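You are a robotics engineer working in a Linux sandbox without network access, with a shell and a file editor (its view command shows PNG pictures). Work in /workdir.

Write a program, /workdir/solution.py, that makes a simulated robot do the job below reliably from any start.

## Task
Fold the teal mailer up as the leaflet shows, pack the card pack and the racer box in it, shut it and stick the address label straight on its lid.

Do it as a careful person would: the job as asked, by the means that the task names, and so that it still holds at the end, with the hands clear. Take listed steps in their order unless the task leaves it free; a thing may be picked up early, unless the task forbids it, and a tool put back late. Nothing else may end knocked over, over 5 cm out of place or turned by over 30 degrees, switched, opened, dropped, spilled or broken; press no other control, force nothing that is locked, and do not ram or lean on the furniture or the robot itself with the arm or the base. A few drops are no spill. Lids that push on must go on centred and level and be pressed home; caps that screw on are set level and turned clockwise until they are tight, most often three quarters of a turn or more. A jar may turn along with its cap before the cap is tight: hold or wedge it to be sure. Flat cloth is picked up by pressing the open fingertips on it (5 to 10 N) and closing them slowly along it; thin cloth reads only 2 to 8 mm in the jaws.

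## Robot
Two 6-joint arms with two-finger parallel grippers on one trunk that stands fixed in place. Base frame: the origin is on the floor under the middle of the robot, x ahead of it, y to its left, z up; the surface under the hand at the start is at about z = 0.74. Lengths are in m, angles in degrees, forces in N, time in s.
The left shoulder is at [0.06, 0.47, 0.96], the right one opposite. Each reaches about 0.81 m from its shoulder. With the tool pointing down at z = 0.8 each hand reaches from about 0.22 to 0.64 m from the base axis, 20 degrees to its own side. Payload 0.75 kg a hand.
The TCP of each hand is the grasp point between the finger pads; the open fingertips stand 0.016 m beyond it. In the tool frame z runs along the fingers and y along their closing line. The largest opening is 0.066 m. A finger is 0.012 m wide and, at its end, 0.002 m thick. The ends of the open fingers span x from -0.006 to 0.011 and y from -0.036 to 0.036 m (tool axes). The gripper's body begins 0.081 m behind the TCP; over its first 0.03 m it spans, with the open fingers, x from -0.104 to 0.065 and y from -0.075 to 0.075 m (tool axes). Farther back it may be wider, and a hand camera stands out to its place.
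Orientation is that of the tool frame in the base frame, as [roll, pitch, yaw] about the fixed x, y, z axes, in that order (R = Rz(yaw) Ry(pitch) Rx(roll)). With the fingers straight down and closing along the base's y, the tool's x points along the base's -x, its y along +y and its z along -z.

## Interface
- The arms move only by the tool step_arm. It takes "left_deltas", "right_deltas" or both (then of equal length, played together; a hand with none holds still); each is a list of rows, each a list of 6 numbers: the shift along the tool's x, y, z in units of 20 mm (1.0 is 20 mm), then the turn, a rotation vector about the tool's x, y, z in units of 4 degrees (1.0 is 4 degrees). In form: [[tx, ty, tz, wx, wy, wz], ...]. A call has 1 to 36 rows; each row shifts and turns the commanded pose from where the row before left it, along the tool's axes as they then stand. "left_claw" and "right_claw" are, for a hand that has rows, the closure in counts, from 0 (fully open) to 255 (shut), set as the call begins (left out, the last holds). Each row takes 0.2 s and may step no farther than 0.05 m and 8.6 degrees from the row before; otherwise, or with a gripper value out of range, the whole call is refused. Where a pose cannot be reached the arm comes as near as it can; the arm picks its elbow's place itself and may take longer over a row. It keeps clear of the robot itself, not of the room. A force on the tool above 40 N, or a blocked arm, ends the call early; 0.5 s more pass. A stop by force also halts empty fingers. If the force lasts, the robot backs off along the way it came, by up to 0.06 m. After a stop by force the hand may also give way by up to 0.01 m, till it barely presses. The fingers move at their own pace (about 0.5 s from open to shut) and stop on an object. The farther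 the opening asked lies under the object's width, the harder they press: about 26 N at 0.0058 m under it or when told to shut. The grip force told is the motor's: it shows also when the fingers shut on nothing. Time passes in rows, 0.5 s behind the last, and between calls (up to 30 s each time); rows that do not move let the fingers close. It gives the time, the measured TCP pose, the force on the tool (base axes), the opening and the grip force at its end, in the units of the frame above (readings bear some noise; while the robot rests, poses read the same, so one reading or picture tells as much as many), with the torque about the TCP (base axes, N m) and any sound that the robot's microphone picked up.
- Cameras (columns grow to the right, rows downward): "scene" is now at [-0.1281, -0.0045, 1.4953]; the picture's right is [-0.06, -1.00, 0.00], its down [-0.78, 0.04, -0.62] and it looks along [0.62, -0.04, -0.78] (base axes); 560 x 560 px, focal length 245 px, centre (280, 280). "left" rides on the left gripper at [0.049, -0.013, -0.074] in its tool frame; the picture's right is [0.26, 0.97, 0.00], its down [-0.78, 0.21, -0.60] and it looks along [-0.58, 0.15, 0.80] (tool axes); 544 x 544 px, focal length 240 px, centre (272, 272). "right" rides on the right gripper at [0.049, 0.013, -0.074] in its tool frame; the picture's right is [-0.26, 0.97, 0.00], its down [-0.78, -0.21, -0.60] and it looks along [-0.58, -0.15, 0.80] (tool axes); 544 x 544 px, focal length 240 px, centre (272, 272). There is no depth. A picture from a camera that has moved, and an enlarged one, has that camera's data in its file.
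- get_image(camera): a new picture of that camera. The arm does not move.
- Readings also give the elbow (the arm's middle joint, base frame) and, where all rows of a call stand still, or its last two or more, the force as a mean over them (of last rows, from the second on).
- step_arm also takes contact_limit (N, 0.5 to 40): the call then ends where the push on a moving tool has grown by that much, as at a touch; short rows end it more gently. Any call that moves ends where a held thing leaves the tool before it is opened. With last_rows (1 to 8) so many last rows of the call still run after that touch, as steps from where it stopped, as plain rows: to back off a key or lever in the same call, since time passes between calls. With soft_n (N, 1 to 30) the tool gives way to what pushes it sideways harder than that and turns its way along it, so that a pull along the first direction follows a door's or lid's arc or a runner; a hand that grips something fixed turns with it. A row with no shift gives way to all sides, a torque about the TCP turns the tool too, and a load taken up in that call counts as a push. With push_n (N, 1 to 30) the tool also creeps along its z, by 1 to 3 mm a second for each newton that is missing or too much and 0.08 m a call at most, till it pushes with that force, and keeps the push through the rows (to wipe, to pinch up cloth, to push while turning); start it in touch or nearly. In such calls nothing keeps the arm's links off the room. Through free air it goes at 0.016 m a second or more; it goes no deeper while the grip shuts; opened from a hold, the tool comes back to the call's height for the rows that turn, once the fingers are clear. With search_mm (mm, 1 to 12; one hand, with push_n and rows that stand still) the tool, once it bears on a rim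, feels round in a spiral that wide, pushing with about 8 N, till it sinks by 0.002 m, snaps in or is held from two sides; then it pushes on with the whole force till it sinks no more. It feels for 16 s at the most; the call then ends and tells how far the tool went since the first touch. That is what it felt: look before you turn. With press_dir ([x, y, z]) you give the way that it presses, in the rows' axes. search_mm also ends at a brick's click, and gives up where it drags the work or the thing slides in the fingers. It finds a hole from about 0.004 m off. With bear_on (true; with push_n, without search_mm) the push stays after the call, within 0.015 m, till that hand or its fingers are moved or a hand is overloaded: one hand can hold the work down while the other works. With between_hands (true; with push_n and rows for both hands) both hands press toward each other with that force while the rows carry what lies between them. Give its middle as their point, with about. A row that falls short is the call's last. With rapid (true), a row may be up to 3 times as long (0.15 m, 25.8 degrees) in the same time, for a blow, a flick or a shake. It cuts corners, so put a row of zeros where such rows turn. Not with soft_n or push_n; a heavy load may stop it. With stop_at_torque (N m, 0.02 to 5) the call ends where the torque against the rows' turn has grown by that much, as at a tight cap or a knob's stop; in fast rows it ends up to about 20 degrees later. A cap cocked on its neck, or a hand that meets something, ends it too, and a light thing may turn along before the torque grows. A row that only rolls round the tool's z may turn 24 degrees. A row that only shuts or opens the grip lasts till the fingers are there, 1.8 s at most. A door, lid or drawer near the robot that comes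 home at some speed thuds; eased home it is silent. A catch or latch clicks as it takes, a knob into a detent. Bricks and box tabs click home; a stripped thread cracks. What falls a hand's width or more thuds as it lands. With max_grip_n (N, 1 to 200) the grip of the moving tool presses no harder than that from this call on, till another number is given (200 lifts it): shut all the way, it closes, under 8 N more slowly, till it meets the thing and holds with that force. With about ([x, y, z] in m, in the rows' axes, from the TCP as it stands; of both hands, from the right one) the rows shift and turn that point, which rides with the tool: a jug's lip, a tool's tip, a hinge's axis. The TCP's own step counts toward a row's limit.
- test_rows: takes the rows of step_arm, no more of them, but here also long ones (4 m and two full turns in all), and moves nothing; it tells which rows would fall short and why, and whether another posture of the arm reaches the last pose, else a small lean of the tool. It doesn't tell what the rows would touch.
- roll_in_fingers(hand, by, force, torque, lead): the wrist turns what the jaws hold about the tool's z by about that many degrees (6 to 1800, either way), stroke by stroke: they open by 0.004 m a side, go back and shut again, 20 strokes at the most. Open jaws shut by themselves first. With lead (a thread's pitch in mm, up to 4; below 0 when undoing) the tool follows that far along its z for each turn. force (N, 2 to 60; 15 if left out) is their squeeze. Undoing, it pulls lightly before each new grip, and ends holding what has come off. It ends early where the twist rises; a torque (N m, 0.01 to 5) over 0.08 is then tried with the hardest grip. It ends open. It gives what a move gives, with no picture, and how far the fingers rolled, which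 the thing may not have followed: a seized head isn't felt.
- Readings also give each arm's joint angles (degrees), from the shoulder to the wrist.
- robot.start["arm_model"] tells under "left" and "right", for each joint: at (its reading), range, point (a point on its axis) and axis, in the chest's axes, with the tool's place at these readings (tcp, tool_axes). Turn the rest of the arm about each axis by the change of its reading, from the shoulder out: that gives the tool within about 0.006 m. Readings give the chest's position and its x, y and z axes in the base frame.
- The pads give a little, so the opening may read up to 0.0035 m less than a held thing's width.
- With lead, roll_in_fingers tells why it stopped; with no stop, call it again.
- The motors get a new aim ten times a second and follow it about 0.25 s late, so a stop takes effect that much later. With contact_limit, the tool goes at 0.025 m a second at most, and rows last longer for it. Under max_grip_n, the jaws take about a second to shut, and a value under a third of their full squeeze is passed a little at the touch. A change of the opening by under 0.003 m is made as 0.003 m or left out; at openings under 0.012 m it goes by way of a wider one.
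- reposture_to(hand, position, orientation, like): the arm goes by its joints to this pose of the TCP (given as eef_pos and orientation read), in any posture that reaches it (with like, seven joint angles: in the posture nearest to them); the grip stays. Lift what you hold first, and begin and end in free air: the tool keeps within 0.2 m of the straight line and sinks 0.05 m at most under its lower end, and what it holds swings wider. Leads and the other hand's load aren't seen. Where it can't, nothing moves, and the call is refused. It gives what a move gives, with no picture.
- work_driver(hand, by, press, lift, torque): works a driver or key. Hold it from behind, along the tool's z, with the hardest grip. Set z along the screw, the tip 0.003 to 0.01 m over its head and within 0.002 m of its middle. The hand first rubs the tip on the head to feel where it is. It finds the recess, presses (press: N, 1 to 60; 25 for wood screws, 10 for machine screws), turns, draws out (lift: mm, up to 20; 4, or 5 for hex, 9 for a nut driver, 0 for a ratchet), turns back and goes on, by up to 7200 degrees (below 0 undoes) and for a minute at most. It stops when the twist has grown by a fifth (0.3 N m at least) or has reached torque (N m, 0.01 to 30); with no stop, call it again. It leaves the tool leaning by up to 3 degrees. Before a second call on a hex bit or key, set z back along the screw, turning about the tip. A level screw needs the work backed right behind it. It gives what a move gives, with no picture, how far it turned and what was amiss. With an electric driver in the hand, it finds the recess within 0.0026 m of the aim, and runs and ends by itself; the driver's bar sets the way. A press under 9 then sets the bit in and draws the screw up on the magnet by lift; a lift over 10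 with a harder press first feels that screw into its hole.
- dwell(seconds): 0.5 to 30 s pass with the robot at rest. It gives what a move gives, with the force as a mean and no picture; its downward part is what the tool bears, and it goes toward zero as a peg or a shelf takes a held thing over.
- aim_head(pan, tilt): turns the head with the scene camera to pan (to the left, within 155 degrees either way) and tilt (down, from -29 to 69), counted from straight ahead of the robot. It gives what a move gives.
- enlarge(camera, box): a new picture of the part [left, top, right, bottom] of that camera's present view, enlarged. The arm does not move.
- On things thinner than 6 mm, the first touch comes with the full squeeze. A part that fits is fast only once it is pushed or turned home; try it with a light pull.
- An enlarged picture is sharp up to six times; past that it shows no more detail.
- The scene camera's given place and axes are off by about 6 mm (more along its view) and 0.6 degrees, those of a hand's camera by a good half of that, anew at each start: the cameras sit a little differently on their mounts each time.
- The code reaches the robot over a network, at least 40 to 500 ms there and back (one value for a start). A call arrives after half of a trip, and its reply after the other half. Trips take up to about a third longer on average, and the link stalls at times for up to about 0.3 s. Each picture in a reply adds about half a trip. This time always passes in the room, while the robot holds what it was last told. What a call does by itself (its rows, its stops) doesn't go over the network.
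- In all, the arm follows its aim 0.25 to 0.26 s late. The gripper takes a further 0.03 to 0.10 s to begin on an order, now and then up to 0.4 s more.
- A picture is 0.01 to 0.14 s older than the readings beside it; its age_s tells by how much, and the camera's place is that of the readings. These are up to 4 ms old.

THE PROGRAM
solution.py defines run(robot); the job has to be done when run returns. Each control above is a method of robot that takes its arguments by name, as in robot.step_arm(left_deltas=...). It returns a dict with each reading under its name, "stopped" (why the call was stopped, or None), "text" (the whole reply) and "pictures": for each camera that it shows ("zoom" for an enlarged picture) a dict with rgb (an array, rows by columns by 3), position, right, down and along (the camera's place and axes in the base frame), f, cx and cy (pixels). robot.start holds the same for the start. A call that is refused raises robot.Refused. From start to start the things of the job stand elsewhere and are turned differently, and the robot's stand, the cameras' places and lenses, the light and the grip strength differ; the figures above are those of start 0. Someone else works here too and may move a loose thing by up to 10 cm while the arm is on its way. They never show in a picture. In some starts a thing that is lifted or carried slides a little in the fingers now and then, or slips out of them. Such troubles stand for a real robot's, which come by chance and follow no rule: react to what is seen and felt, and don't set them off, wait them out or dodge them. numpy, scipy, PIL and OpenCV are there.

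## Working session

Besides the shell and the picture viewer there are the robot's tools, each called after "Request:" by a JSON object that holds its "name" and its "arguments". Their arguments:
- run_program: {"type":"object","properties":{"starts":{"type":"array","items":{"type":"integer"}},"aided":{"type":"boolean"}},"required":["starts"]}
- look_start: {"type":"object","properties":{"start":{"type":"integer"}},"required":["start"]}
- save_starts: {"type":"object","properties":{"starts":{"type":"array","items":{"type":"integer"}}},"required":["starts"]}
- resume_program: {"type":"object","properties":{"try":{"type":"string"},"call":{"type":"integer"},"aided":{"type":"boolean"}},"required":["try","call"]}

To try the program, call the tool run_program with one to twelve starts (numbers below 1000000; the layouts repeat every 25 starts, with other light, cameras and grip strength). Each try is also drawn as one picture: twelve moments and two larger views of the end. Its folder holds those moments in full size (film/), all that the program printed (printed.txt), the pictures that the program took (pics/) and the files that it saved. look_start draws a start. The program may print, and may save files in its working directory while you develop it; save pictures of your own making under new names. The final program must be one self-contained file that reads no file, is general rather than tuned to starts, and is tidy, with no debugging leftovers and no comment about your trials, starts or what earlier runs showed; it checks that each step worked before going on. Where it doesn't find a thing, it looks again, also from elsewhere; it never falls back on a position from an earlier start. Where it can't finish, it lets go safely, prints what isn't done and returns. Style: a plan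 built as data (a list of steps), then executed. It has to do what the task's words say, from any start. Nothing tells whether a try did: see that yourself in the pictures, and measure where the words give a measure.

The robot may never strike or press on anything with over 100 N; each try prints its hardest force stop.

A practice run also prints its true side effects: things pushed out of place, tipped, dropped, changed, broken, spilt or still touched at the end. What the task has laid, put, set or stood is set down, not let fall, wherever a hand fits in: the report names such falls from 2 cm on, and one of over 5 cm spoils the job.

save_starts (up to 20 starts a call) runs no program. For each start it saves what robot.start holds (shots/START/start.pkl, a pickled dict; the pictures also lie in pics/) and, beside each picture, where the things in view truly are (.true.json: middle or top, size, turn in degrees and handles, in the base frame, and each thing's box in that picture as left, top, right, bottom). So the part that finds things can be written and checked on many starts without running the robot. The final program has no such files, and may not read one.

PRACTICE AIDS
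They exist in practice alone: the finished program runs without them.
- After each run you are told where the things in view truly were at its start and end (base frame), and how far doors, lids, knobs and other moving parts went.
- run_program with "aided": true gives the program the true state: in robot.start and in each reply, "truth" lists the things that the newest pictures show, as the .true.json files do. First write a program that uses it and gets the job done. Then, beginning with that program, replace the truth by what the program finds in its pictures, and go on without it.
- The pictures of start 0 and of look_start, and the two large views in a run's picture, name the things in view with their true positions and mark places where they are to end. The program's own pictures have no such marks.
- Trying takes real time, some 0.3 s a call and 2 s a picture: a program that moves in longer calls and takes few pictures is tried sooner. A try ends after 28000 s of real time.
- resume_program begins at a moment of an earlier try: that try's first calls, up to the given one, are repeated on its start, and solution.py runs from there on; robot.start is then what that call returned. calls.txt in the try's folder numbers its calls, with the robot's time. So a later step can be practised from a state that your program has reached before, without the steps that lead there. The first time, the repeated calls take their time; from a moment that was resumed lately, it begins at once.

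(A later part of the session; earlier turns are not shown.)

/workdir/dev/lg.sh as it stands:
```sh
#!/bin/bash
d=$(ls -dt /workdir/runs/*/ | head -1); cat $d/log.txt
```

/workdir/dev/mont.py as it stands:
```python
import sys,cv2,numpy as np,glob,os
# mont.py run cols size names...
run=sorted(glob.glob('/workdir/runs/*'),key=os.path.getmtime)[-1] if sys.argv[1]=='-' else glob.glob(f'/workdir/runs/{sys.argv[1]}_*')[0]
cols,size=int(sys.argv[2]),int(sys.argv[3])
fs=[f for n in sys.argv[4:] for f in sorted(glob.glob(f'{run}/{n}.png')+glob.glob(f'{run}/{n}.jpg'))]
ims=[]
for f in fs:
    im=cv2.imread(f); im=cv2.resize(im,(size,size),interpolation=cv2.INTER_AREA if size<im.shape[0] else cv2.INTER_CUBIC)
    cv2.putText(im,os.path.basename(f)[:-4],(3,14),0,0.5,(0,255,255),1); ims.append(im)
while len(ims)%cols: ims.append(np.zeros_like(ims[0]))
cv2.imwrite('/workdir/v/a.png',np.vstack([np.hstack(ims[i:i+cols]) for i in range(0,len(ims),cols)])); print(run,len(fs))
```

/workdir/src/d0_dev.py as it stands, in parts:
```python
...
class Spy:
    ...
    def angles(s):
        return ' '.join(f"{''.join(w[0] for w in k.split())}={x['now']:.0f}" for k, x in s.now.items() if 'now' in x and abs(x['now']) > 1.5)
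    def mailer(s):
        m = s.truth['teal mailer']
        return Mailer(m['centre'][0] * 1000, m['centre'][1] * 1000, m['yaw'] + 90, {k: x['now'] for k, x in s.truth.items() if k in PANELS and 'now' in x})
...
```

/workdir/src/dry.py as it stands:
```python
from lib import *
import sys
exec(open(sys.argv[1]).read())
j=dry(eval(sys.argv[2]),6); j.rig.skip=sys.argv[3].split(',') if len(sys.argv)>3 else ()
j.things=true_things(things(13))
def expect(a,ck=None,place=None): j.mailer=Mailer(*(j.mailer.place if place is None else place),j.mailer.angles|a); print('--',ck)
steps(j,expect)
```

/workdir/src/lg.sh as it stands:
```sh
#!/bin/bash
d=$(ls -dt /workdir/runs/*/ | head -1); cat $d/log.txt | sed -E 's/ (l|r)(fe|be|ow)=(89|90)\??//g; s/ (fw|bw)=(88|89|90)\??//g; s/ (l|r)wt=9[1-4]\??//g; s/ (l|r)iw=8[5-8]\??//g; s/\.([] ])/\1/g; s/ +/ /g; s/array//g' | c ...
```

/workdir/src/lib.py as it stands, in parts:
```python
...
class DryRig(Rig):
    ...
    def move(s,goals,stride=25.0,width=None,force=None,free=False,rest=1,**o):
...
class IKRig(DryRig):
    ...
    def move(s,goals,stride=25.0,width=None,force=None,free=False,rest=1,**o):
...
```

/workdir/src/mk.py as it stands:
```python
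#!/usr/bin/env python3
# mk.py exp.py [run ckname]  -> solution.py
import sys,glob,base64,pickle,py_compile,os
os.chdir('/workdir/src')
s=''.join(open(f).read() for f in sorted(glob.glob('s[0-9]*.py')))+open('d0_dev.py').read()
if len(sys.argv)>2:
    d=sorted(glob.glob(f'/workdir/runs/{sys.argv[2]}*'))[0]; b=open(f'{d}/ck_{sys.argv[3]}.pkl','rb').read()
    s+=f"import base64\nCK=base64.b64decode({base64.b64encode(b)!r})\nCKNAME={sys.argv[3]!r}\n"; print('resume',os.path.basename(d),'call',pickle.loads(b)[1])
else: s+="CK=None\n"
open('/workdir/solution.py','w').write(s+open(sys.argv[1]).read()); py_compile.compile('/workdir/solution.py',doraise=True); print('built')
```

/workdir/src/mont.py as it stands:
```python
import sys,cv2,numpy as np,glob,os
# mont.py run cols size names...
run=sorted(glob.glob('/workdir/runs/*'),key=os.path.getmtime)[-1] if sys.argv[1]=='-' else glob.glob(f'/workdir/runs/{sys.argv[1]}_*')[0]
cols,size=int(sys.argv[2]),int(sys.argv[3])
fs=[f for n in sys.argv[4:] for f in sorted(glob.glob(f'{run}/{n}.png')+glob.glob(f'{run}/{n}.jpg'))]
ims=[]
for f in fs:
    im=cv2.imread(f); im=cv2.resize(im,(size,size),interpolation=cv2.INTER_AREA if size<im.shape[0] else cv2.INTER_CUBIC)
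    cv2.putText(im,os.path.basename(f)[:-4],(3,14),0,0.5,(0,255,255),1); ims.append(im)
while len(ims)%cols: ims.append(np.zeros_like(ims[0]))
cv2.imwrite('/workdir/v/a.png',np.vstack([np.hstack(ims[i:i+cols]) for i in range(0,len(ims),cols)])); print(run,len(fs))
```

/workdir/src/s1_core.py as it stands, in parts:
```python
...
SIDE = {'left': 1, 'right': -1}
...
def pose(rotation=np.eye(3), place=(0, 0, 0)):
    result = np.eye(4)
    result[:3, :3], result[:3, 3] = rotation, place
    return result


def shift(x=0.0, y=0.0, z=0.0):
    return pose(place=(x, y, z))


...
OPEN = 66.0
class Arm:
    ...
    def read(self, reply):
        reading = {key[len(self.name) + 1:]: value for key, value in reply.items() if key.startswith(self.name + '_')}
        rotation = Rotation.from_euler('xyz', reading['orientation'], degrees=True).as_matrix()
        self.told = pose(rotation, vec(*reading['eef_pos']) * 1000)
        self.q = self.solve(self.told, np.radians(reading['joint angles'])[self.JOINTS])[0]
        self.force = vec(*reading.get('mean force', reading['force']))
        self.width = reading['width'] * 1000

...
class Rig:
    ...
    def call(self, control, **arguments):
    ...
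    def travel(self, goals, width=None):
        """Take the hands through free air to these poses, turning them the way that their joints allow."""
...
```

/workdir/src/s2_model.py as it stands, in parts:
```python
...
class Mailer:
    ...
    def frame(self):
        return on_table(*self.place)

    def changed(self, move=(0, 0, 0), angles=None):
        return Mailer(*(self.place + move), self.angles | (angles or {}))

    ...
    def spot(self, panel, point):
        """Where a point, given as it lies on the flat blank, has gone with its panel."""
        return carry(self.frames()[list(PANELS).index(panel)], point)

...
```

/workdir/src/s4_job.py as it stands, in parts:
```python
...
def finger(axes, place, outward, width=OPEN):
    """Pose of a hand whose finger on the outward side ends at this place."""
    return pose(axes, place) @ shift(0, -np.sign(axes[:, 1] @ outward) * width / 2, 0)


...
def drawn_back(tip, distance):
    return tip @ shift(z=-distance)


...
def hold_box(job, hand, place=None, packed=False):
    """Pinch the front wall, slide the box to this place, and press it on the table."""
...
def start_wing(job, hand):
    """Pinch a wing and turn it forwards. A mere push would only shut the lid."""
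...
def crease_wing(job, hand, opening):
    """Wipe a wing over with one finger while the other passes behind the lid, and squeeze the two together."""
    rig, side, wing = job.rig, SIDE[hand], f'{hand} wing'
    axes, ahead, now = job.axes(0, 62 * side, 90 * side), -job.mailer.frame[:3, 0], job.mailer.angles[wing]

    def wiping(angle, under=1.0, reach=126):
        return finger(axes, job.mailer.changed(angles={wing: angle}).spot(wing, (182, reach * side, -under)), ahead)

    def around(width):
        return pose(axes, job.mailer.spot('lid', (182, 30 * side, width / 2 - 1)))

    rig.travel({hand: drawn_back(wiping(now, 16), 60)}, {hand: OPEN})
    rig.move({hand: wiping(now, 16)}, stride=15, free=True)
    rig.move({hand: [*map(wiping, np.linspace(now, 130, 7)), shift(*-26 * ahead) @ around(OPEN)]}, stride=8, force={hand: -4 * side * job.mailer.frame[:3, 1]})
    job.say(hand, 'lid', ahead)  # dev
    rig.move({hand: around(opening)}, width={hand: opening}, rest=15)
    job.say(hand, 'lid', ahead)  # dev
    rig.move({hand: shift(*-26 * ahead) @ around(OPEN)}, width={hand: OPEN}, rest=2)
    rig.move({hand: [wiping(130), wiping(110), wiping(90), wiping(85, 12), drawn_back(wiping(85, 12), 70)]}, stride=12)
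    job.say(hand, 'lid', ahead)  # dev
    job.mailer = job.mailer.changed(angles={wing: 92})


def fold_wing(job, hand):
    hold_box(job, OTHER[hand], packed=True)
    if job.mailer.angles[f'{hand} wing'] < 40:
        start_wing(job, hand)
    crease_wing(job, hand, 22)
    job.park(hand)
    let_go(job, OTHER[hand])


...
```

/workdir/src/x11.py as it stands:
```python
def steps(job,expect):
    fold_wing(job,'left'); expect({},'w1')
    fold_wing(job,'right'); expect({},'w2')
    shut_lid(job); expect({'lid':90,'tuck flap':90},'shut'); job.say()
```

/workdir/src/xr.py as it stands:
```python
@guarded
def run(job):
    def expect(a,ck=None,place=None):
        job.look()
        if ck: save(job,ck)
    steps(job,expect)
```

```bash
cd /workdir/src; sed -i 's/(182, reach \* side, -under)/(172, reach * side, -under)/; s/(182, 30 \* side/(174, 30 * side/; s/job.axes(0, 62 \* side, 90 \* side)/job.axes(0, 68 * side, 90 * side)/' s4_job.py; python3 dry.py x11.py "Mailer(371,17,0,TRAY|{'tuck flap':76})" lw,rw,low,row,lwt,rwt,liw,riw,lfe,rfe,lbe,rbe,fw; cat x11.py xr.py > /tmp/x.py; python3 mk.py /tmp/x.py 062 t
```

```text
6 l.jump=29 l.f--tf=2
7 l.f--tf=4
11 l.rail-lw=0 l.cube-lw=4
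12 l.f+-lid=1 l.rail-lw=0 l.cube-lw=1
13 l.rail-lw=0 l.cube-lw=4
-- w1
24 r.jump=28 r.f+-tf=2
25 r.f+-tf=4
29 r.rail-rw=0 r.cube-rw=4
30 r.f--lid=1 r.rail-rw=0 r.cube-rw=1
31 r.rail-rw=0 r.cube-rw=4
-- w2
40 l.f--tf=0
41 l.f+-lid=0 l.f+-tf=0 l.f--tf=0
42 l.f+-tf=0
43 l.f+-tf=0
-- shut
resume 062_start13 call 645
built
```

Request:
{"name": "resume_program", "arguments": {"try": "062_start13", "call": 645, "aided": true}}

```text
start 13: the program ran to its end; ended at 1321 s after 100 calls; force stops 1, the hardest at 40 N; side effects: order box lid is still touched; order box right roll is still touched; order box flap is still touched; picture: runs/064_start13/film.png
truly, at the start (base frame, m): teal mailer middle [0.348, 0.0, 0.741], turned -90.0 degrees; card pack middle [0.345, 0.323, 0.758], turned -6.0 degrees; teal mailer inside top [0.352, 0.0, 0.743], turned -90.0 degrees; racer box middle [0.365, 0.452, 0.76], turned -13.0 degrees; address label middle [0.278, -0.348, 0.815], turned -99.0 degrees; teal mailer right outer wall middle [0.347, -0.126, 0.741], turned to -0.0 degrees (shut 90.0, open 0.0); teal mailer left inner wall middle [0.348, 0.197, 0.741], turned to 0.0 degrees (shut 90.0, open 0.0); teal mailer right wall top middle [0.347, -0.162, 0.741], turned to 0.0 degrees (shut 90.0, open 0.0); teal mailer right front ear middle [0.26, -0.115, 0.741], turned to -0.0 degrees (shut 90.0, open 0.0); teal mailer left wall top middle [0.348, 0.162, 0.741], turned to 0.0 degrees (shut 90.0, open 0.0); teal mailer right back ear middle [0.435, -0.115, 0.741], turned to 0.0 degrees (shut 90.0, open 0.0); teal mailer right inner wall middle [0.347, -0.197, 0.741], turned to 0.0 degrees (shut 90.0, open 0.0); teal mailer left outer wall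 middle [0.348, 0.126, 0.741], turned to -0.0 degrees (shut 90.0, open 0.0); teal mailer front wall middle [0.259, 0.0, 0.741], turned to 0.0 degrees (shut 90.0, open 0.0); teal mailer back wall middle [0.437, 0.0, 0.741], turned to -0.0 degrees (shut 90.0, open 0.0); teal mailer left back ear middle [0.436, 0.115, 0.741], turned to 0.0 degrees (shut 90.0, open 0.0)
truly, at the end (base frame, m): teal mailer middle [0.331, 0.016, 0.742], turned -70.0 degrees; card pack middle [0.34, -0.007, 0.752], turned -71.0 degrees; teal mailer inside top [0.335, 0.017, 0.743], turned -70.0 degrees; racer box middle [0.324, 0.05, 0.754], turned -160.0 degrees; address label middle [0.278, -0.348, 0.815], turned -99.0 degrees; teal mailer right wall top middle [0.362, -0.069, 0.806], turned to 94.1 degrees (shut 90.0, open 0.0); teal mailer right lid wing middle [0.377, -0.059, 0.854], turned to 80.5 degrees (shut 90.0, open 0.0); teal mailer lid middle [0.369, 0.03, 0.86], turned to 13.9 degrees (shut 90.0, open 0.0); teal mailer right outer wall middle [0.363, -0.072, 0.774], turned to 89.6 degrees (shut 90.0, open 0.0); teal mailer right inner wall middle [0.36, -0.066, 0.774], turned to 85.3 degrees (shut 90.0, open 0.0); teal mailer right front ear middle [0.332, -0.08, 0.773], turned to 89.5 degrees (shut 90.0, open 0.0); teal mailer left lid wing middle [0.318, 0.106, 0.854], turned to 71.7 degrees (shut 90.0, open 0.0); teal mailer right back ear middle [0.391, -0.059, 0.772], turned to 89.5 degrees (shut 90.0, open 0.0); teal mailer tuck flap middle [0.33, 0.015, 0.903], turned to 93.9 degrees (shut 90.0, open 0.0); teal mailer left wall top middle [0.3, 0.1, 0.806], turned to 94.9 degrees (shut 90.0, open 0.0); teal mailer back wall middle [0.383, 0.035, 0.774], turned to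 91.2 degrees (shut 90.0, open 0.0)
truly, parts that move: teal mailer right outer wall turns from 90 (shut) to 0 (open) degrees: -0 at the start, -0 to 90.4 on the way, 89.6 at the end; teal mailer left inner wall turns from 90 (shut) to 0 (open) degrees: 0 at the start, 0 to 87.2 on the way, 85.4 at the end; teal mailer right wall top turns from 90 (shut) to 0 (open) degrees: 0 at the start, 0 to 94.9 on the way, 94.1 at the end; teal mailer right front ear turns from 90 (shut) to 0 (open) degrees: -0 at the start, -0 to 90.1 on the way, 89.5 at the end; teal mailer left wall top turns from 90 (shut) to 0 (open) degrees: 0 at the start, 0 to 95 on the way, 94.9 at the end; teal mailer right back ear turns from 90 (shut) to 0 (open) degrees: 0 at the start, 0 to 90.1 on the way, 89.5 at the end; teal mailer right inner wall turns from 90 (shut) to 0 (open) degrees: 0 at the start, 0 to 108.8 on the way, 85.3 at the end; teal mailer left outer wall turns from 90 (shut) to 0 (open) degrees: -0 at the start, -0 to 90 on the way, 89.6 at the end
```

```bash
cd /workdir/src; ./lg.sh 230; python3 mont.py - 4 380 's0*'
```

```text
s00 lw=85 rwt=82 riw=98 tf=76 at [372 15 -1] tip [177.8 124.3 2 ] F [-5 11 3] w 1.9
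s01 rwt=82 riw=98 lw=39 rw=4 bw=91 at [371 16 -1] tip [235.4 166.8 -13.2] F [ 7 -7 -4] w 35.7
s02 lw=123 rwt=82 l=-2 riw=98 tf=76 at [371 16 -1] tip [173.1 24.8 47.4] F [-8 6 4] w 65.7
s03 lw=157 rwt=82 l=2 riw=98 tf=76 at [370 19 0] tip [175.8 19.8 24 ] F [ 10 -12 -8] w 23.6
s04 rwt=82 riw=98 lw=72 rw=4 at [370 19 0] tip [196.4 162.1 44.6] F [10 -3 -7] w 66.1
look [372 15 -1] tf=76 lw=72 rwt=82 riw=97? rw=4 ('c', ([ 1.4, -24 , 3 ]), 0) ('r', ([ 3.4, 35.1, 3 ]), 1)
== checkpoint w1 call 687 t 1203.4
s05 rw=86 rwt=82 lw=72 tf=76 at [372 19 0] tip [ 179.7 -124.4 0.6] F [ -5 -12 3] w 1.9
s06 lw=72 rw=40 rwt=82 at [370 18 0] tip [ 235.4 -167 21.6] F [ 7 8 -3] w 35.7
s07 rw=131 l=-2 tf=76 lw=72 rwt=82 at [369 19 0] tip [176.1 -28.3 42.6] F [-9 -7 4] w 66.1
s08 rw=158 tf=76 lw=72 rwt=82 at [364 15 -2] tip [177.2 -19.2 21.8] F [ 8 13 -1] w 22.8
s09 lw=72 rw=72 rwt=82 at [366 16 -1] tip [ 198.2 -164.9 38.9] F [ 8 4 -7] w 65.7
look [369 14 -2] tf=76 lw=72 rwt=82 riw=97? rw=72 ('c', ([ -0.2, -24 , 3 ]), 0) ('r', ([ 2.8, 35.1, 3 ]), 1)
== checkpoint w2 call 725 t 1286.2
s10 rwt=82 tf=114 riw=97 rw=75 lw=72 at [369 14 -2] tip [ 21.3 23.7 162.8] F [ 1 -1 5] w 41.0
s11 rwt=84 tf=113 rw=77 riw=96 l=16 lw=72 at [369 14 -2] tip [ 31 24.5 152 ] F [ 11 -12 2] w 41.0
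s12 tf=124 rw=79 l=20 lw=72 at [366 15 -1] tip [ 26 26.2 144.6] F [ 12 -10 7] w 42.2
s13 rwt=95 tf=138 rw=79 l=21 lw=72 at [358 17 4] tip [ 33.2 26.7 125.4] F [ 8 -2 13] w 42.6
s14 rwt=95 rw=79 l=21 tf=134 lw=71 bw=91 at [349 17 10] tip [ 40.8 25.2 112.2] F [ 8 -2 13] w 42.6
s15 rwt=95 rw=80 l=21 lw=72 tf=87 lwt=95 at [331 16 20] tip [ 42.7 17.5 106.4] F [ 9 -9 -1] w 66.1
STOP 745 stopped in row 7 (left hand): the force on the tool passed its limit at 40 N (the readings are from after the stop); the commanded pose is now the mea
trouble {'left': (([ 60., 25., 103., -15., 27., -20]), (np.float64(40.03723722086801), np.float64(6.012660853760989)))}
; job.say()
 File "solution.py", line 1183, in shut_lid
 rig.move({'left': list(map(behind, np.linspace(70, 90, 5)))}, stride=6, force={'left': -4 * EZ})
 File "solution.py", line 298, in move
 self.play({hand: way + way[-1:] * rest for hand, way in commands.items()}, width or {}, options)
 File "solution.py", line 326, in play
 raise (Slip if 'held thing' in trouble else Setback)(f'a move was stopped: {trouble}')
<run_path>.Setback: a move was stopped: stopped in row 7 (left hand): the force on the tool passed its limit at 40 N (the readings are from after the stop); the commanded
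/workdir/runs/064_start13 10
```

View /workdir/v/a.png

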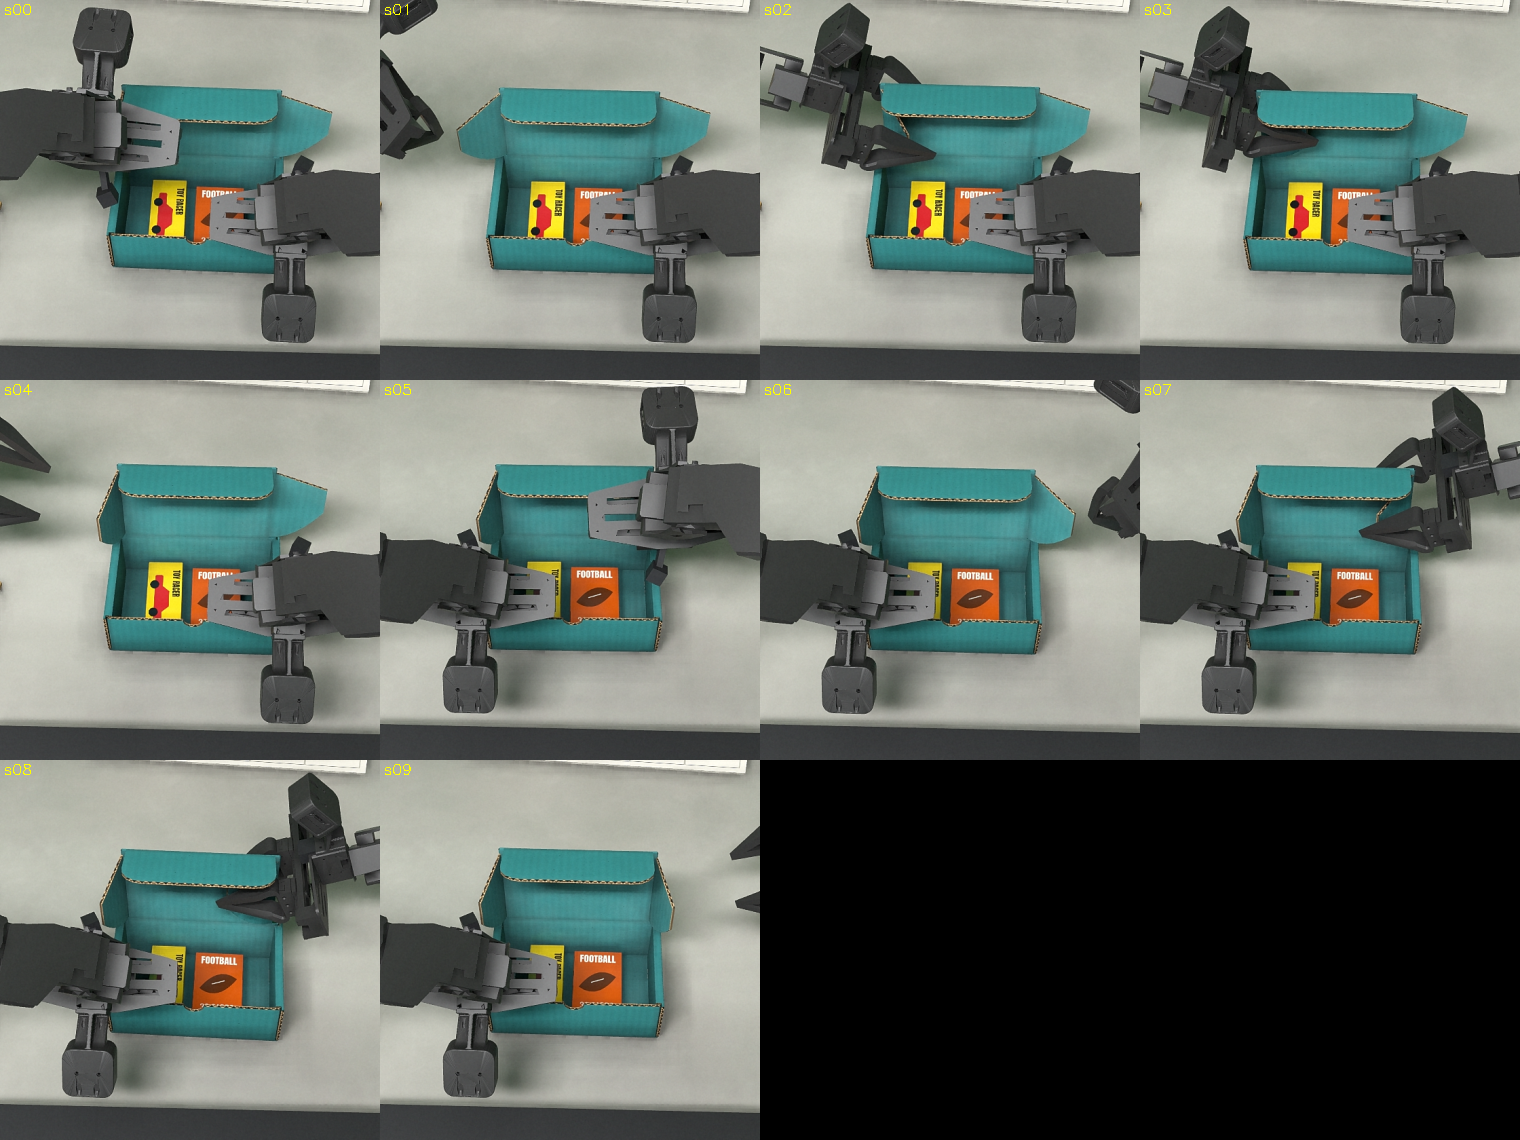

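```bash
cd /workdir/runs; grep -h -E "lw=|rw=[1-9][0-9]" 060_start13/log.txt 061_start13/log.txt | sed -E 's/ (l|r)(fe|be|ow)=(89|90)\??//g; s/ (fw|bw)=(88|89|90)\??//g; s/ +/ /g' | cut -c1-170 | head -20; sed -n '/^6[6-9][0-9]/p' 064_start13/calls.txt | cut -c1-150 | head -30
```

```text
s00 lw=3 rfe=-12 fw=92 lbe=85 bw=92 l=2 rbe=-25 at [426. -5. -8.] tip [ 47.8 115.2 134.1] F [18. -7. -3.] w 0.0
s11 lw=150 rwt=70 riw=110 l=-3 lwt=93 tf=71 liw=86 at [399. 0. 0.] tip [175.9 129.6 -5. ] F [-7. 6. 4.] w 0.0
s12 lw=84 rwt=70 riw=110 lwt=93 liw=86 rw=3 at [399. 0. 0.] tip [173.8 131. -9.8] F [-0. -2. -8.] w 0.0
look [398. 0. 0.] tf=71? lwt=93 liw=86? lw=84 rfe=87 row=52 rwt=54 riw=63 rw=3 ('c', array([ -2., -18., 3.]), 0) ('r', array([-1., 36., 3.]), 0)
s13 lwt=94 liw=87 rw=37 l=15 lw=83 riw=64 tf=71 at [392. 0. -2.] tip [179.9 -50.1 5.3] F [ -4. -10. 5.] w 0.0
s14 rw=19 lwt=94 liw=87 lw=83 riw=64 rwt=55 rbe=88 at [385. -3. -5.] tip [185.3 -93.8 -2.4] F [ 0. 1. -6.] w 0.0
look [393. -1. -2.] bw=91? l=4? tf=71? lwt=92 liw=87? lw=83 rfe=86 rbe=88? row=50 rwt=55 riw=64 rw=18 ('c', array([ -3.4, -18.1, 3. ]), 0) ('r', array([-1.3, 36. , 3. ]),
s15 riw=64 tf=116 rwt=55 row=50 rfe=88 l=5 rw=18 rbe=88 lw=83 bw=91 at [394. -1. -2.] tip [ 6.9 25. 156. ] F [ 11. -11. 4.] w 40.7
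s16 riw=64 tf=111 rwt=55 rw=17 row=50 rfe=88 rbe=88 l=20 lw=83 lwt=92 at [394. -1. -2.] tip [ 24.2 24.4 147.8] F [ 11. -11. 3.] w 41.0
s17 riw=69 tf=114 rwt=51 rw=-19 row=51 rfe=88 l=35 lw=87 lwt=92 at [394. -1. -2.] tip [ 7.9 24.5 135.1] F [ 8. -9. 5.] w 41.4
s18 riw=83 tf=117 rwt=37 rw=-40 l=46 row=52 rbe=93 lw=88 lwt=92 at [394. -1. -2.] tip [ 0.8 23.4 121.8] F [ 3. -2. 12.] w 42.2
s19 riw=95 tf=117 rwt=24 rw=-52 l=57 row=54 rfe=93 rbe=98 lw=88 lwt=92 at [394. -1. -2.] tip [ -4.2 22. 110.5] F [ 2. -2. 13.] w 42.2
s20 riw=85 tf=102 rwt=35 rw=-47 row=53 l=56 rfe=95 rbe=98 lw=88 lwt=92 at [384. 2. 3.] tip [ 1.4 22.6 108.9] F [ 10. -10. 1.] w 66.1
s21 riw=108 tf=90 rw=-56 rwt=11 l=67 row=56 rfe=100 rbe=103 lw=88 lwt=92 at [384. 2. 4.] tip [ 1.9 19.4 96.4] F [-6. 15. 27.] w 66.1
s22 riw=110 rw=-60 tf=85 rwt=9 l=72 row=57 rfe=114 rbe=113 lw=89 lwt=92 at [384. 2. 4.] tip [ 0.4 19.4 91.3] F [ 3. 2. 36.] w 66.1
look [362. 14. 7.] bw=91? l=41? tf=72? lwt=92 liw=87 lw=88 rfe=87 rbe=113? row=54 rwt=39 riw=78 rw=-31 ('c', array([ -3.3, -18.7, 3. ]), 0) ('r', array([-1.4, 37.5, 3. ])
s23 lw=88 rw=-31 rwt=39 lwt=92 riw=78 liw=87 row=54 rfe=87 at [362. 14. 7.] tip [ -29.1 -304.3 219.8] F [-8. -2. -3.] w 0.0
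660 1156.5 s step_arm
661 1159.1 s step_arm
662 1160.6 s step_arm
663 1160.8 s enlarge
664 1165.8 s step_arm
665 1167.6 s step_arm
666 1172.2 s step_arm
667 1172.4 s enlarge
668 1176.4 s step_arm
669 1176.6 s enlarge
670 1178.1 s step_arm
671 1182.0 s step_arm
672 1182.2 s enlarge
673 1188.1 s step_arm
674 1189.2 s step_arm
675 1191.0 s step_arm
676 1194.1 s step_arm
677 1202.0 s step_arm
678 1203.4 s step_arm
679 1203.6 s enlarge
680 1203.9 s get_image
681 1204.2 s get_image
682 1204.6 s enlarge
683 1204.9 s enlarge
684 1205.2 s enlarge
685 1205.5 s enlarge
686 1205.8 s enlarge
687 1206.2 s enlarge
688 1213.7 s step_arm
689 1215.8 s step_arm
```

```bash
cd /workdir/src; cat > x12.py <<'E'
def wing2(job, hand, opening, dwell):
    rig, side, wing = job.rig, SIDE[hand], f'{hand} wing'
    axes, ahead, now = job.axes(0, 68 * side, 90 * side), -job.mailer.frame[:3, 0], job.mailer.angles[wing]
    def wiping(angle, under=1.0, reach=122):
        return finger(axes, job.mailer.changed(angles={wing: angle}).spot(wing, (174, reach * side, -under)), ahead)
    def around(width):
        return pose(axes, job.mailer.spot('lid', (174, 30 * side, width / 2 - 1)))
    rig.travel({hand: drawn_back(wiping(now, 16), 60)}, {hand: OPEN})
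    rig.move({hand: wiping(now, 16)}, stride=15, free=True)
    rig.move({hand: [*map(wiping, np.linspace(now, 130, 7)), shift(*-26 * ahead) @ around(OPEN)]}, stride=8, force={hand: -4 * side * job.mailer.frame[:3, 1]})
    job.say(hand, wing, ahead)  # dev
    rig.move({hand: around(opening)}, width={hand: opening}, rest=4)
    rig.call('dwell',seconds=dwell)
    job.say(hand, wing, ahead)  # dev
    rig.move({hand: shift(*-26 * ahead) @ around(OPEN)}, width={hand: OPEN}, rest=2)
    job.say(hand, wing, ahead)  # dev
    for a in (130,110,95,85):
        rig.move({hand: wiping(a)}, stride=4); job.say(hand, wing, ahead)
    rig.move({hand: [wiping(75), wiping(75, 12)]}, stride=4); job.say(hand, wing, ahead)
    rig.move({hand: drawn_back(wiping(75, 12), 70)}); rig.call('dwell',seconds=5); job.say(hand, wing, ahead)
    job.mailer = job.mailer.changed(angles={wing: 75})
def steps(job,expect):
    hold_box(job,'right',packed=True); start_wing(job,'left')
    wing2(job,'left',22,2); wing2(job,'left',22,12); wing2(job,'left',10,2)
E
cat x12.py xr.py > /tmp/x.py; python3 mk.py /tmp/x.py 062 t
```

```text
resume 062_start13 call 645
built
```

Request:
{"name": "resume_program", "arguments": {"try": "062_start13", "call": 645, "aided": true}}

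```text
start 13: the program ran to its end; ended at 1270 s after 84 calls; force stops 0; side effects: order box right side is still touched; order box right inner is still touched; picture: runs/065_start13/film.png
truly, at the start (base frame, m): teal mailer middle [0.348, 0.0, 0.741], turned -90.0 degrees; card pack middle [0.345, 0.323, 0.758], turned -6.0 degrees; teal mailer inside top [0.352, 0.0, 0.743], turned -90.0 degrees; racer box middle [0.365, 0.452, 0.76], turned -13.0 degrees; address label middle [0.278, -0.348, 0.815], turned -99.0 degrees; teal mailer right outer wall middle [0.347, -0.126, 0.741], turned to -0.0 degrees (shut 90.0, open 0.0); teal mailer left inner wall middle [0.348, 0.197, 0.741], turned to 0.0 degrees (shut 90.0, open 0.0); teal mailer right wall top middle [0.347, -0.162, 0.741], turned to 0.0 degrees (shut 90.0, open 0.0); teal mailer right front ear middle [0.26, -0.115, 0.741], turned to -0.0 degrees (shut 90.0, open 0.0); teal mailer left wall top middle [0.348, 0.162, 0.741], turned to 0.0 degrees (shut 90.0, open 0.0); teal mailer right back ear middle [0.435, -0.115, 0.741], turned to 0.0 degrees (shut 90.0, open 0.0); teal mailer right inner wall middle [0.347, -0.197, 0.741], turned to 0.0 degrees (shut 90.0, open 0.0); teal mailer left outer wall middle [0.348, 0.126, 0.741], turned to -0.0 degrees (shut 90.0, open 0.0); teal mailer front wall middle [0.259, 0.0, 0.741], turned to 0.0 degrees (shut 90.0, open 0.0); teal mailer back wall middle [0.437, 0.0, 0.741], turned to -0.0 degrees (shut 90.0, open 0.0); teal mailer left back ear middle [0.436, 0.115, 0.741], turned to 0.0 degrees (shut 90.0, open 0.0)
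truly, at the end (base frame, m): teal mailer middle [0.37, 0.017, 0.742], turned -92.0 degrees; card pack middle [0.37, -0.008, 0.752], turned -92.0 degrees; teal mailer inside top [0.374, 0.016, 0.743], turned -92.0 degrees; racer box middle [0.375, 0.052, 0.754], turned 179.0 degrees; address label middle [0.278, -0.348, 0.815], turned -99.0 degrees; teal mailer right front ear middle [0.335, -0.072, 0.773], turned to 89.5 degrees (shut 90.0, open 0.0); teal mailer right wall top middle [0.367, -0.074, 0.807], turned to 82.0 degrees (shut 90.0, open 0.0); teal mailer right inner wall middle [0.367, -0.07, 0.776], turned to 98.4 degrees (shut 90.0, open 0.0); teal mailer right outer wall middle [0.367, -0.077, 0.775], turned to 89.7 degrees (shut 90.0, open 0.0); teal mailer right back ear middle [0.398, -0.075, 0.773], turned to 89.5 degrees (shut 90.0, open 0.0); teal mailer front wall middle [0.314, 0.019, 0.774], turned to 90.2 degrees (shut 90.0, open 0.0); teal mailer right lid wing middle [0.424, -0.092, 0.862], turned to 3.7 degrees (shut 90.0, open 0.0); teal mailer left lid wing middle [0.41, 0.101, 0.862], turned to 81.2 degrees (shut 90.0, open 0.0); teal mailer back wall middle [0.427, 0.014, 0.774], turned to 89.2 degrees (shut 90.0, open 0.0); teal mailer lid middle [0.43, 0.014, 0.861], turned to -1.2 degrees (shut 90.0, open 0.0); teal mailer left wall top middle [0.374, 0.107, 0.807], turned to 92.9 degrees (shut 90.0, open 0.0)
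truly, parts that move: teal mailer right outer wall turns from 90 (shut) to 0 (open) degrees: -0 at the start, -0 to 89.7 on the way, 89.7 at the end; teal mailer left inner wall turns from 90 (shut) to 0 (open) degrees: 0 at the start, 0 to 86.4 on the way, 86.4 at the end; teal mailer right wall top turns from 90 (shut) to 0 (open) degrees: 0 at the start, 0 to 82.2 on the way, 82 at the end; teal mailer right front ear turns from 90 (shut) to 0 (open) degrees: -0 at the start, -0 to 89.5 on the way, 89.5 at the end; teal mailer left wall top turns from 90 (shut) to 0 (open) degrees: 0 at the start, 0 to 93 on the way, 92.9 at the end; teal mailer right back ear turns from 90 (shut) to 0 (open) degrees: 0 at the start, 0 to 89.5 on the way, 89.5 at the end; teal mailer right inner wall turns from 90 (shut) to 0 (open) degrees: 0 at the start, 0 to 98.6 on the way, 98.4 at the end; teal mailer left outer wall turns from 90 (shut) to 0 (open) degrees: -0 at the start, -0 to 89.6 on the way, 89.6 at the end
```

```bash
cd /workdir/src; ./lg.sh 230 | sed -E 's/ (rwt|riw|tf|rw)=[0-9]+//g'
```

```text
s00 lw=86 at [372 16 -2] tip [177.8 125.1 3.3] F [-4 11 3] w 1.9
s01 lw=40 at [370 16 -1] tip [235.8 166 -15.1] F [ 8 -7 -3] w 35.7
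s02 lw=124 l=-2 at [370 16 -1] tip [173.8 150.8 23.5] F [-8 7 4] w 66.1
s03 lw=158 at [366 18 -1] tip [176.5 147.1 4.6] F [ 8 -11 -1] w 23.2
s04 lw=136 l=-2 at [366 18 -1] tip [171 147.6 10.7] F [-9 4 4] w 65.7
s05 lw=112 l=-6 at [368 18 -2] tip [169.1 136 13.4] F [ 7 -7 -7] w 66.1
s06 lw=95 l=-6 at [368 17 -2] tip [168.4 131.3 12.7] F [ 8 -6 -6] w 65.7
s07 lw=82 l=-6 at [368 17 -2] tip [167.5 129 10.9] F [ 7 -6 -8] w 65.7
s08 lw=74 l=-6 at [369 17 -2] tip [167.1 129.2 10.5] F [ 8 -5 -8] w 65.7
s09 lw=50 at [369 17 -2] tip [167.7 129.4 10.5] F [ 9 -5 -8] w 65.7
s10 lw=72 at [368 17 -2] tip [199.5 147.4 -72.4] F [ 8 -3 -7] w 65.7
s11 lw=128 at [368 17 -2] tip [173.5 150.7 20.5] F [-9 6 5] w 65.7
STOP 689 stopped in row 5 (left hand): the held thing left the tool; the commanded pose is now the measured one
trouble {'left': (([ 33., 37., 101., 97., 54., -134]), (np.float64(23.923564631142874), np.float64(2.530243759758888)))}
s12 lw=161 l=-3 at [361 23 1] tip [182.1 149.1 3 ] F [ 5 -6 -8] w 21.3
s13 lw=136 l=-3 at [368 19 -1] tip [181.1 149.9 12.3] F [-9 5 4] w 66.1
s14 lw=105 l=-6 at [371 17 -3] tip [181.3 135.9 17.8] F [ 7 -7 -6] w 66.1
s15 lw=87 l=-6 at [371 16 -3] tip [177.5 131.3 16.5] F [ 8 -6 -7] w 66.1
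s16 lw=74 l=-4 at [371 16 -3] tip [178.5 129.3 15.7] F [ 8 -5 -7] w 65.7
s17 lw=67 l=-3 at [371 16 -3] tip [180.4 128.5 14.8] F [ 6 -5 -7] w 65.7
s18 lw=50 at [371 16 -3] tip [180.7 130 11.3] F [ 8 -6 -7] w 65.7
s19 lw=77 at [370 17 -2] tip [207.9 141.5 -76.6] F [ 8 -3 -6] w 65.7
s20 lw=128 at [369 17 -2] tip [185.5 151.2 22.3] F [-8 5 4] w 65.7
s21 lw=172 l=-2 at [363 22 0] tip [185.6 148.8 1 ] F [-6 1 3] w 10.6
s22 lw=142 l=-2 at [364 21 -1] tip [179.7 148.8 8.5] F [ 2 -2 2] w 66.1
s23 lw=110 l=-6 at [370 18 -2] tip [181.1 137.9 15 ] F [ 7 -7 -5] w 66.1
s24 lw=92 l=-7 at [371 17 -3] tip [177.1 134.4 14.4] F [ 8 -7 -7] w 66.1
s25 lw=80 l=-5 at [371 17 -3] tip [178.2 132.4 13.6] F [ 9 -7 -8] w 66.1
s26 lw=71 l=-4 at [371 17 -3] tip [178.5 132 13.1] F [ 9 -6 -7] w 66.1
s27 lw=54 at [371 16 -3] tip [179.6 132.7 9 ] F [ 9 -5 -7] w 66.1
s28 lw=81 at [370 17 -2] tip [208.3 136.5 -80.3] F [ 8 -3 -6] w 66.1
```

```bash
cd /workdir/src; python3 - <<'E'
s=open('s4_job.py').read()
a=s.index("    def wiping(angle, under=1.0, reach=126):"); b=s.index("    job.mailer = job.mailer.changed(angles={wing: 92})")
s=s[:a]+'''    def wiping(angle, under=1.0, reach=124, width=OPEN):
        spot = job.mailer.changed(angles={wing: angle}).spot(wing, (174, reach * side, -under))
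        return finger(axes, spot, ahead, width)

    def around(y, level):
        return pose(axes, job.mailer.spot('lid', (174, y * side, level)))

    rig.travel({hand: drawn_back(wiping(now, 16), 60)}, {hand: OPEN})
    rig.move({hand: wiping(now, 16)}, stride=15, free=True)
    rig.move({hand: [*map(wiping, np.linspace(now, 130, 7)), around(30, 6)]}, stride=8,
             force={hand: -4 * side * job.mailer.frame[:3, 1]})
    rig.move({hand: around(30, opening / 2)}, width={hand: opening}, rest=15)
    job.say(hand, wing, ahead)  # dev
    rig.move({hand: around(52, opening / 2)}, stride=8)
    job.say(hand, wing, ahead)  # dev
    rig.move({hand: wiping(140, reach=114)}, width={hand: OPEN}, stride=8)
    job.say(hand, wing, ahead)  # dev
    rig.move({hand: [wiping(angle, reach=116) for angle in (125, 110, 95, 80)]}, stride=6)
    job.say(hand, wing, ahead)  # dev
    rig.move({hand: drawn_back(wiping(80), 70)})
    job.say(hand, wing, ahead)  # dev
'''+s[b:]
s=s.replace("crease_wing(job, hand, 22)","crease_wing(job, hand, 12)")
open('s4_job.py','w').write(s)
E
cat x11.py xr.py > /tmp/x.py; python3 mk.py /tmp/x.py 062 t
```

```text
resume 062_start13 call 645
built
```

Request:
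{"name": "resume_program", "arguments": {"try": "062_start13", "call": 645, "aided": true}}

```text
start 13: the program ran to its end; ended at 1339 s after 121 calls; force stops 0; side effects: none; picture: runs/066_start13/film.png
truly, at the start (base frame, m): teal mailer middle [0.348, 0.0, 0.741], turned -90.0 degrees; card pack middle [0.345, 0.323, 0.758], turned -6.0 degrees; teal mailer inside top [0.352, 0.0, 0.743], turned -90.0 degrees; racer box middle [0.365, 0.452, 0.76], turned -13.0 degrees; address label middle [0.278, -0.348, 0.815], turned -99.0 degrees; teal mailer right outer wall middle [0.347, -0.126, 0.741], turned to -0.0 degrees (shut 90.0, open 0.0); teal mailer left inner wall middle [0.348, 0.197, 0.741], turned to 0.0 degrees (shut 90.0, open 0.0); teal mailer right wall top middle [0.347, -0.162, 0.741], turned to 0.0 degrees (shut 90.0, open 0.0); teal mailer right front ear middle [0.26, -0.115, 0.741], turned to -0.0 degrees (shut 90.0, open 0.0); teal mailer left wall top middle [0.348, 0.162, 0.741], turned to 0.0 degrees (shut 90.0, open 0.0); teal mailer right back ear middle [0.435, -0.115, 0.741], turned to 0.0 degrees (shut 90.0, open 0.0); teal mailer right inner wall middle [0.347, -0.197, 0.741], turned to 0.0 degrees (shut 90.0, open 0.0); teal mailer left outer wall middle [0.348, 0.126, 0.741], turned to -0.0 degrees (shut 90.0, open 0.0); teal mailer front wall middle [0.259, 0.0, 0.741], turned to 0.0 degrees (shut 90.0, open 0.0); teal mailer back wall middle [0.437, 0.0, 0.741], turned to -0.0 degrees (shut 90.0, open 0.0); teal mailer left back ear middle [0.436, 0.115, 0.741], turned to 0.0 degrees (shut 90.0, open 0.0)
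truly, at the end (base frame, m): teal mailer middle [0.363, 0.023, 0.741], turned -88.0 degrees; card pack middle [0.363, -0.001, 0.752], turned -88.0 degrees; racer box middle [0.363, 0.059, 0.754], turned -177.0 degrees; address label middle [0.278, -0.348, 0.815], turned -99.0 degrees; label feeder middle [0.319, -0.355, 0.777], turned -99.0 degrees; teal mailer left lid wing middle [0.357, 0.105, 0.82], turned to 89.0 degrees (shut 90.0, open 0.0); teal mailer left wall top middle [0.36, 0.113, 0.806], turned to 93.6 degrees (shut 90.0, open 0.0); order board middle [0.355, 0.392, 0.744], turned -9.0 degrees; teal mailer left outer wall middle [0.36, 0.116, 0.774], turned to 89.6 degrees (shut 90.0, open 0.0); teal mailer left inner wall middle [0.36, 0.109, 0.774], turned to 85.7 degrees (shut 90.0, open 0.0); teal mailer right lid wing middle [0.362, -0.06, 0.82], turned to 89.0 degrees (shut 90.0, open 0.0); teal mailer right wall top middle [0.365, -0.068, 0.807], turned to 86.6 degrees (shut 90.0, open 0.0); teal mailer right outer wall middle [0.365, -0.071, 0.774], turned to 89.6 degrees (shut 90.0, open 0.0); teal mailer lid middle [0.374, 0.023, 0.84], turned to 51.9 degrees (shut 90.0, open 0.0); teal mailer tuck flap middle [0.304, 0.021, 0.86], turned to 63.1 degrees (shut 90.0, open 0.0); teal mailer right inner wall middle [0.365, -0.064, 0.775], turned to 92.7 degrees (shut 90.0, open 0.0)
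truly, parts that move: teal mailer right outer wall turns from 90 (shut) to 0 (open) degrees: -0 at the start, -0 to 89.8 on the way, 89.6 at the end; teal mailer left inner wall turns from 90 (shut) to 0 (open) degrees: 0 at the start, 0 to 86.9 on the way, 85.7 at the end; teal mailer right wall top turns from 90 (shut) to 0 (open) degrees: 0 at the start, 0 to 86.6 on the way, 86.6 at the end; teal mailer right front ear turns from 90 (shut) to 0 (open) degrees: -0 at the start, -0 to 89.5 on the way, 89.5 at the end; teal mailer left wall top turns from 90 (shut) to 0 (open) degrees: 0 at the start, 0 to 94.9 on the way, 93.6 at the end; teal mailer right back ear turns from 90 (shut) to 0 (open) degrees: 0 at the start, 0 to 89.5 on the way, 89.5 at the end; teal mailer right inner wall turns from 90 (shut) to 0 (open) degrees: 0 at the start, 0 to 98.6 on the way, 92.7 at the end; teal mailer left outer wall turns from 90 (shut) to 0 (open) degrees: -0 at the start, -0 to 89.9 on the way, 89.6 at the end
```

```bash
cd /workdir/src; ./lg.sh 230 | sed -E 's/ (rwt|riw)=[0-9]+//g'; python3 mont.py - 4 380 s14 s15 s16 s17 s18 s19 s20 s21 s22
```

```text
s00 lw=86 tf=76 at [372 16 -2] tip [177.4 125.1 3 ] F [-3 9 2] w 1.9
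s01 lw=40 rw=4 bw=91 at [370 16 -1] tip [235.8 165.4 -16.8] F [ 9 -7 -4] w 35.7
s02 lw=170 tf=76 at [363 21 0] tip [172.5 148.6 1 ] F [-7 -1 3] w 12.2
s03 l=-2 lw=172 tf=76 at [348 29 5] tip [171.9 148.4 1 ] F [ 7 -18 -10] w 12.2
s04 lw=120 l=-10 tf=76 at [364 21 -2] tip [168.1 133.3 13.7] F [-12 1 5] w 66.1
s05 lw=78 l=-10 at [366 20 -3] tip [165.8 126.9 7.3] F [ 7 -4 -6] w 66.1
s06 lw=80 rw=4 at [366 20 -3] tip [198.3 138.1 -63.2] F [ 8 -4 -7] w 65.7
look [369 19 -1] tf=76 lw=80? rw=4 ('c', ([ 0.4, -24 , 3 ]), 1) ('r', ([ 1.4, 36 , 3 ]), 1)
== checkpoint w1 call 690 t 1204.6
s07 rw=86 lw=80 tf=74 l=-2 at [370 19 -1] tip [ 179 -120.5 2.9] F [ -5 -13 3] w 1.9
s08 lw=80 rw=40 bw=91 at [369 19 -1] tip [ 235.7 -163.3 19.7] F [ 7 8 -3] w 35.7
s09 rw=170 l=2 lwt=95 tf=74 lw=80 at [366 16 -3] tip [ 178.3 -149.5 3.2] F [3 9 4] w 12.2
s10 rw=172 lwt=95 tf=74 lw=80 at [353 9 -7] tip [ 178.1 -148.5 0 ] F [10 20 -8] w 12.2
s11 rw=138 lwt=95 l=-7 tf=74 lw=80 bw=86 at [355 9 -6] tip [ 174.2 -147.8 6.7] F [-12 -1 6] w 66.1
s12 rw=82 lwt=95 l=-10 at [364 13 -1] tip [ 163.9 -132.4 12 ] F [ 5 6 -5] w 66.1
s13 lwt=95 rw=79 lw=80 at [364 13 -1] tip [ 193.3 -142.5 -57.5] F [ 8 4 -6] w 66.1
look [370 20 -1] tf=74 lw=81? rw=79 ('c', ([ -0.6, -24 , 3 ]), 0) ('r', ([ 1.4, 36 , 3 ]), 1)
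== checkpoint w2 call 733 t 1292.2
s14 tf=115 rw=79 lw=81 at [370 20 -1] tip [ 20.4 24.2 162 ] F [ 1 -0 5] w 41.0
s15 tf=113 rw=79 l=17 lw=81 at [370 20 -1] tip [ 29.3 24.8 150.6] F [ 10 -11 2] w 41.0
s16 rw=87 tf=117 l=36 lw=87 at [370 20 -1] tip [ 8.6 25.4 131 ] F [ 6 -9 2] w 41.0
s17 rw=88 tf=116 l=52 lw=88 at [370 20 -1] tip [ -4.8 23.9 113.2] F [ 2 -2 7] w 41.0
s18 rw=88 tf=114 l=62 lw=88 at [370 20 -1] tip [-11 23.4 102 ] F [-1 -1 7] w 41.0
s19 rw=88 tf=84 l=63 lw=88 at [370 20 -1] tip [-14.9 28.8 103 ] F [ 6 -9 -3] w 66.1
s20 rw=89 tf=50 fw=91 l=86 at [370 20 -1] tip [-24.3 29 72.4] F [-6 11 16] w 66.1
s21 rw=89 tf=43 fw=91 l=87 at [370 20 -1] tip [-24.2 29.1 71.9] F [-4 8 23] w 66.1
look [363 23 2] fw=91? l=52 tf=63 lw=89? rw=89 ('c', ([ -0.8, -24 , 3 ]), 0) ('r', ([ 1.3, 36 , 3 ]), 1)
== checkpoint shut call 765 t 1335.5
s22 lw=89 rw=89 l=52 tf=63 at [363 23 2] tip [ -3.6 -313.6 220.1] F [-9 -2 -3] w 0.0
/workdir/runs/066_start13 9
```

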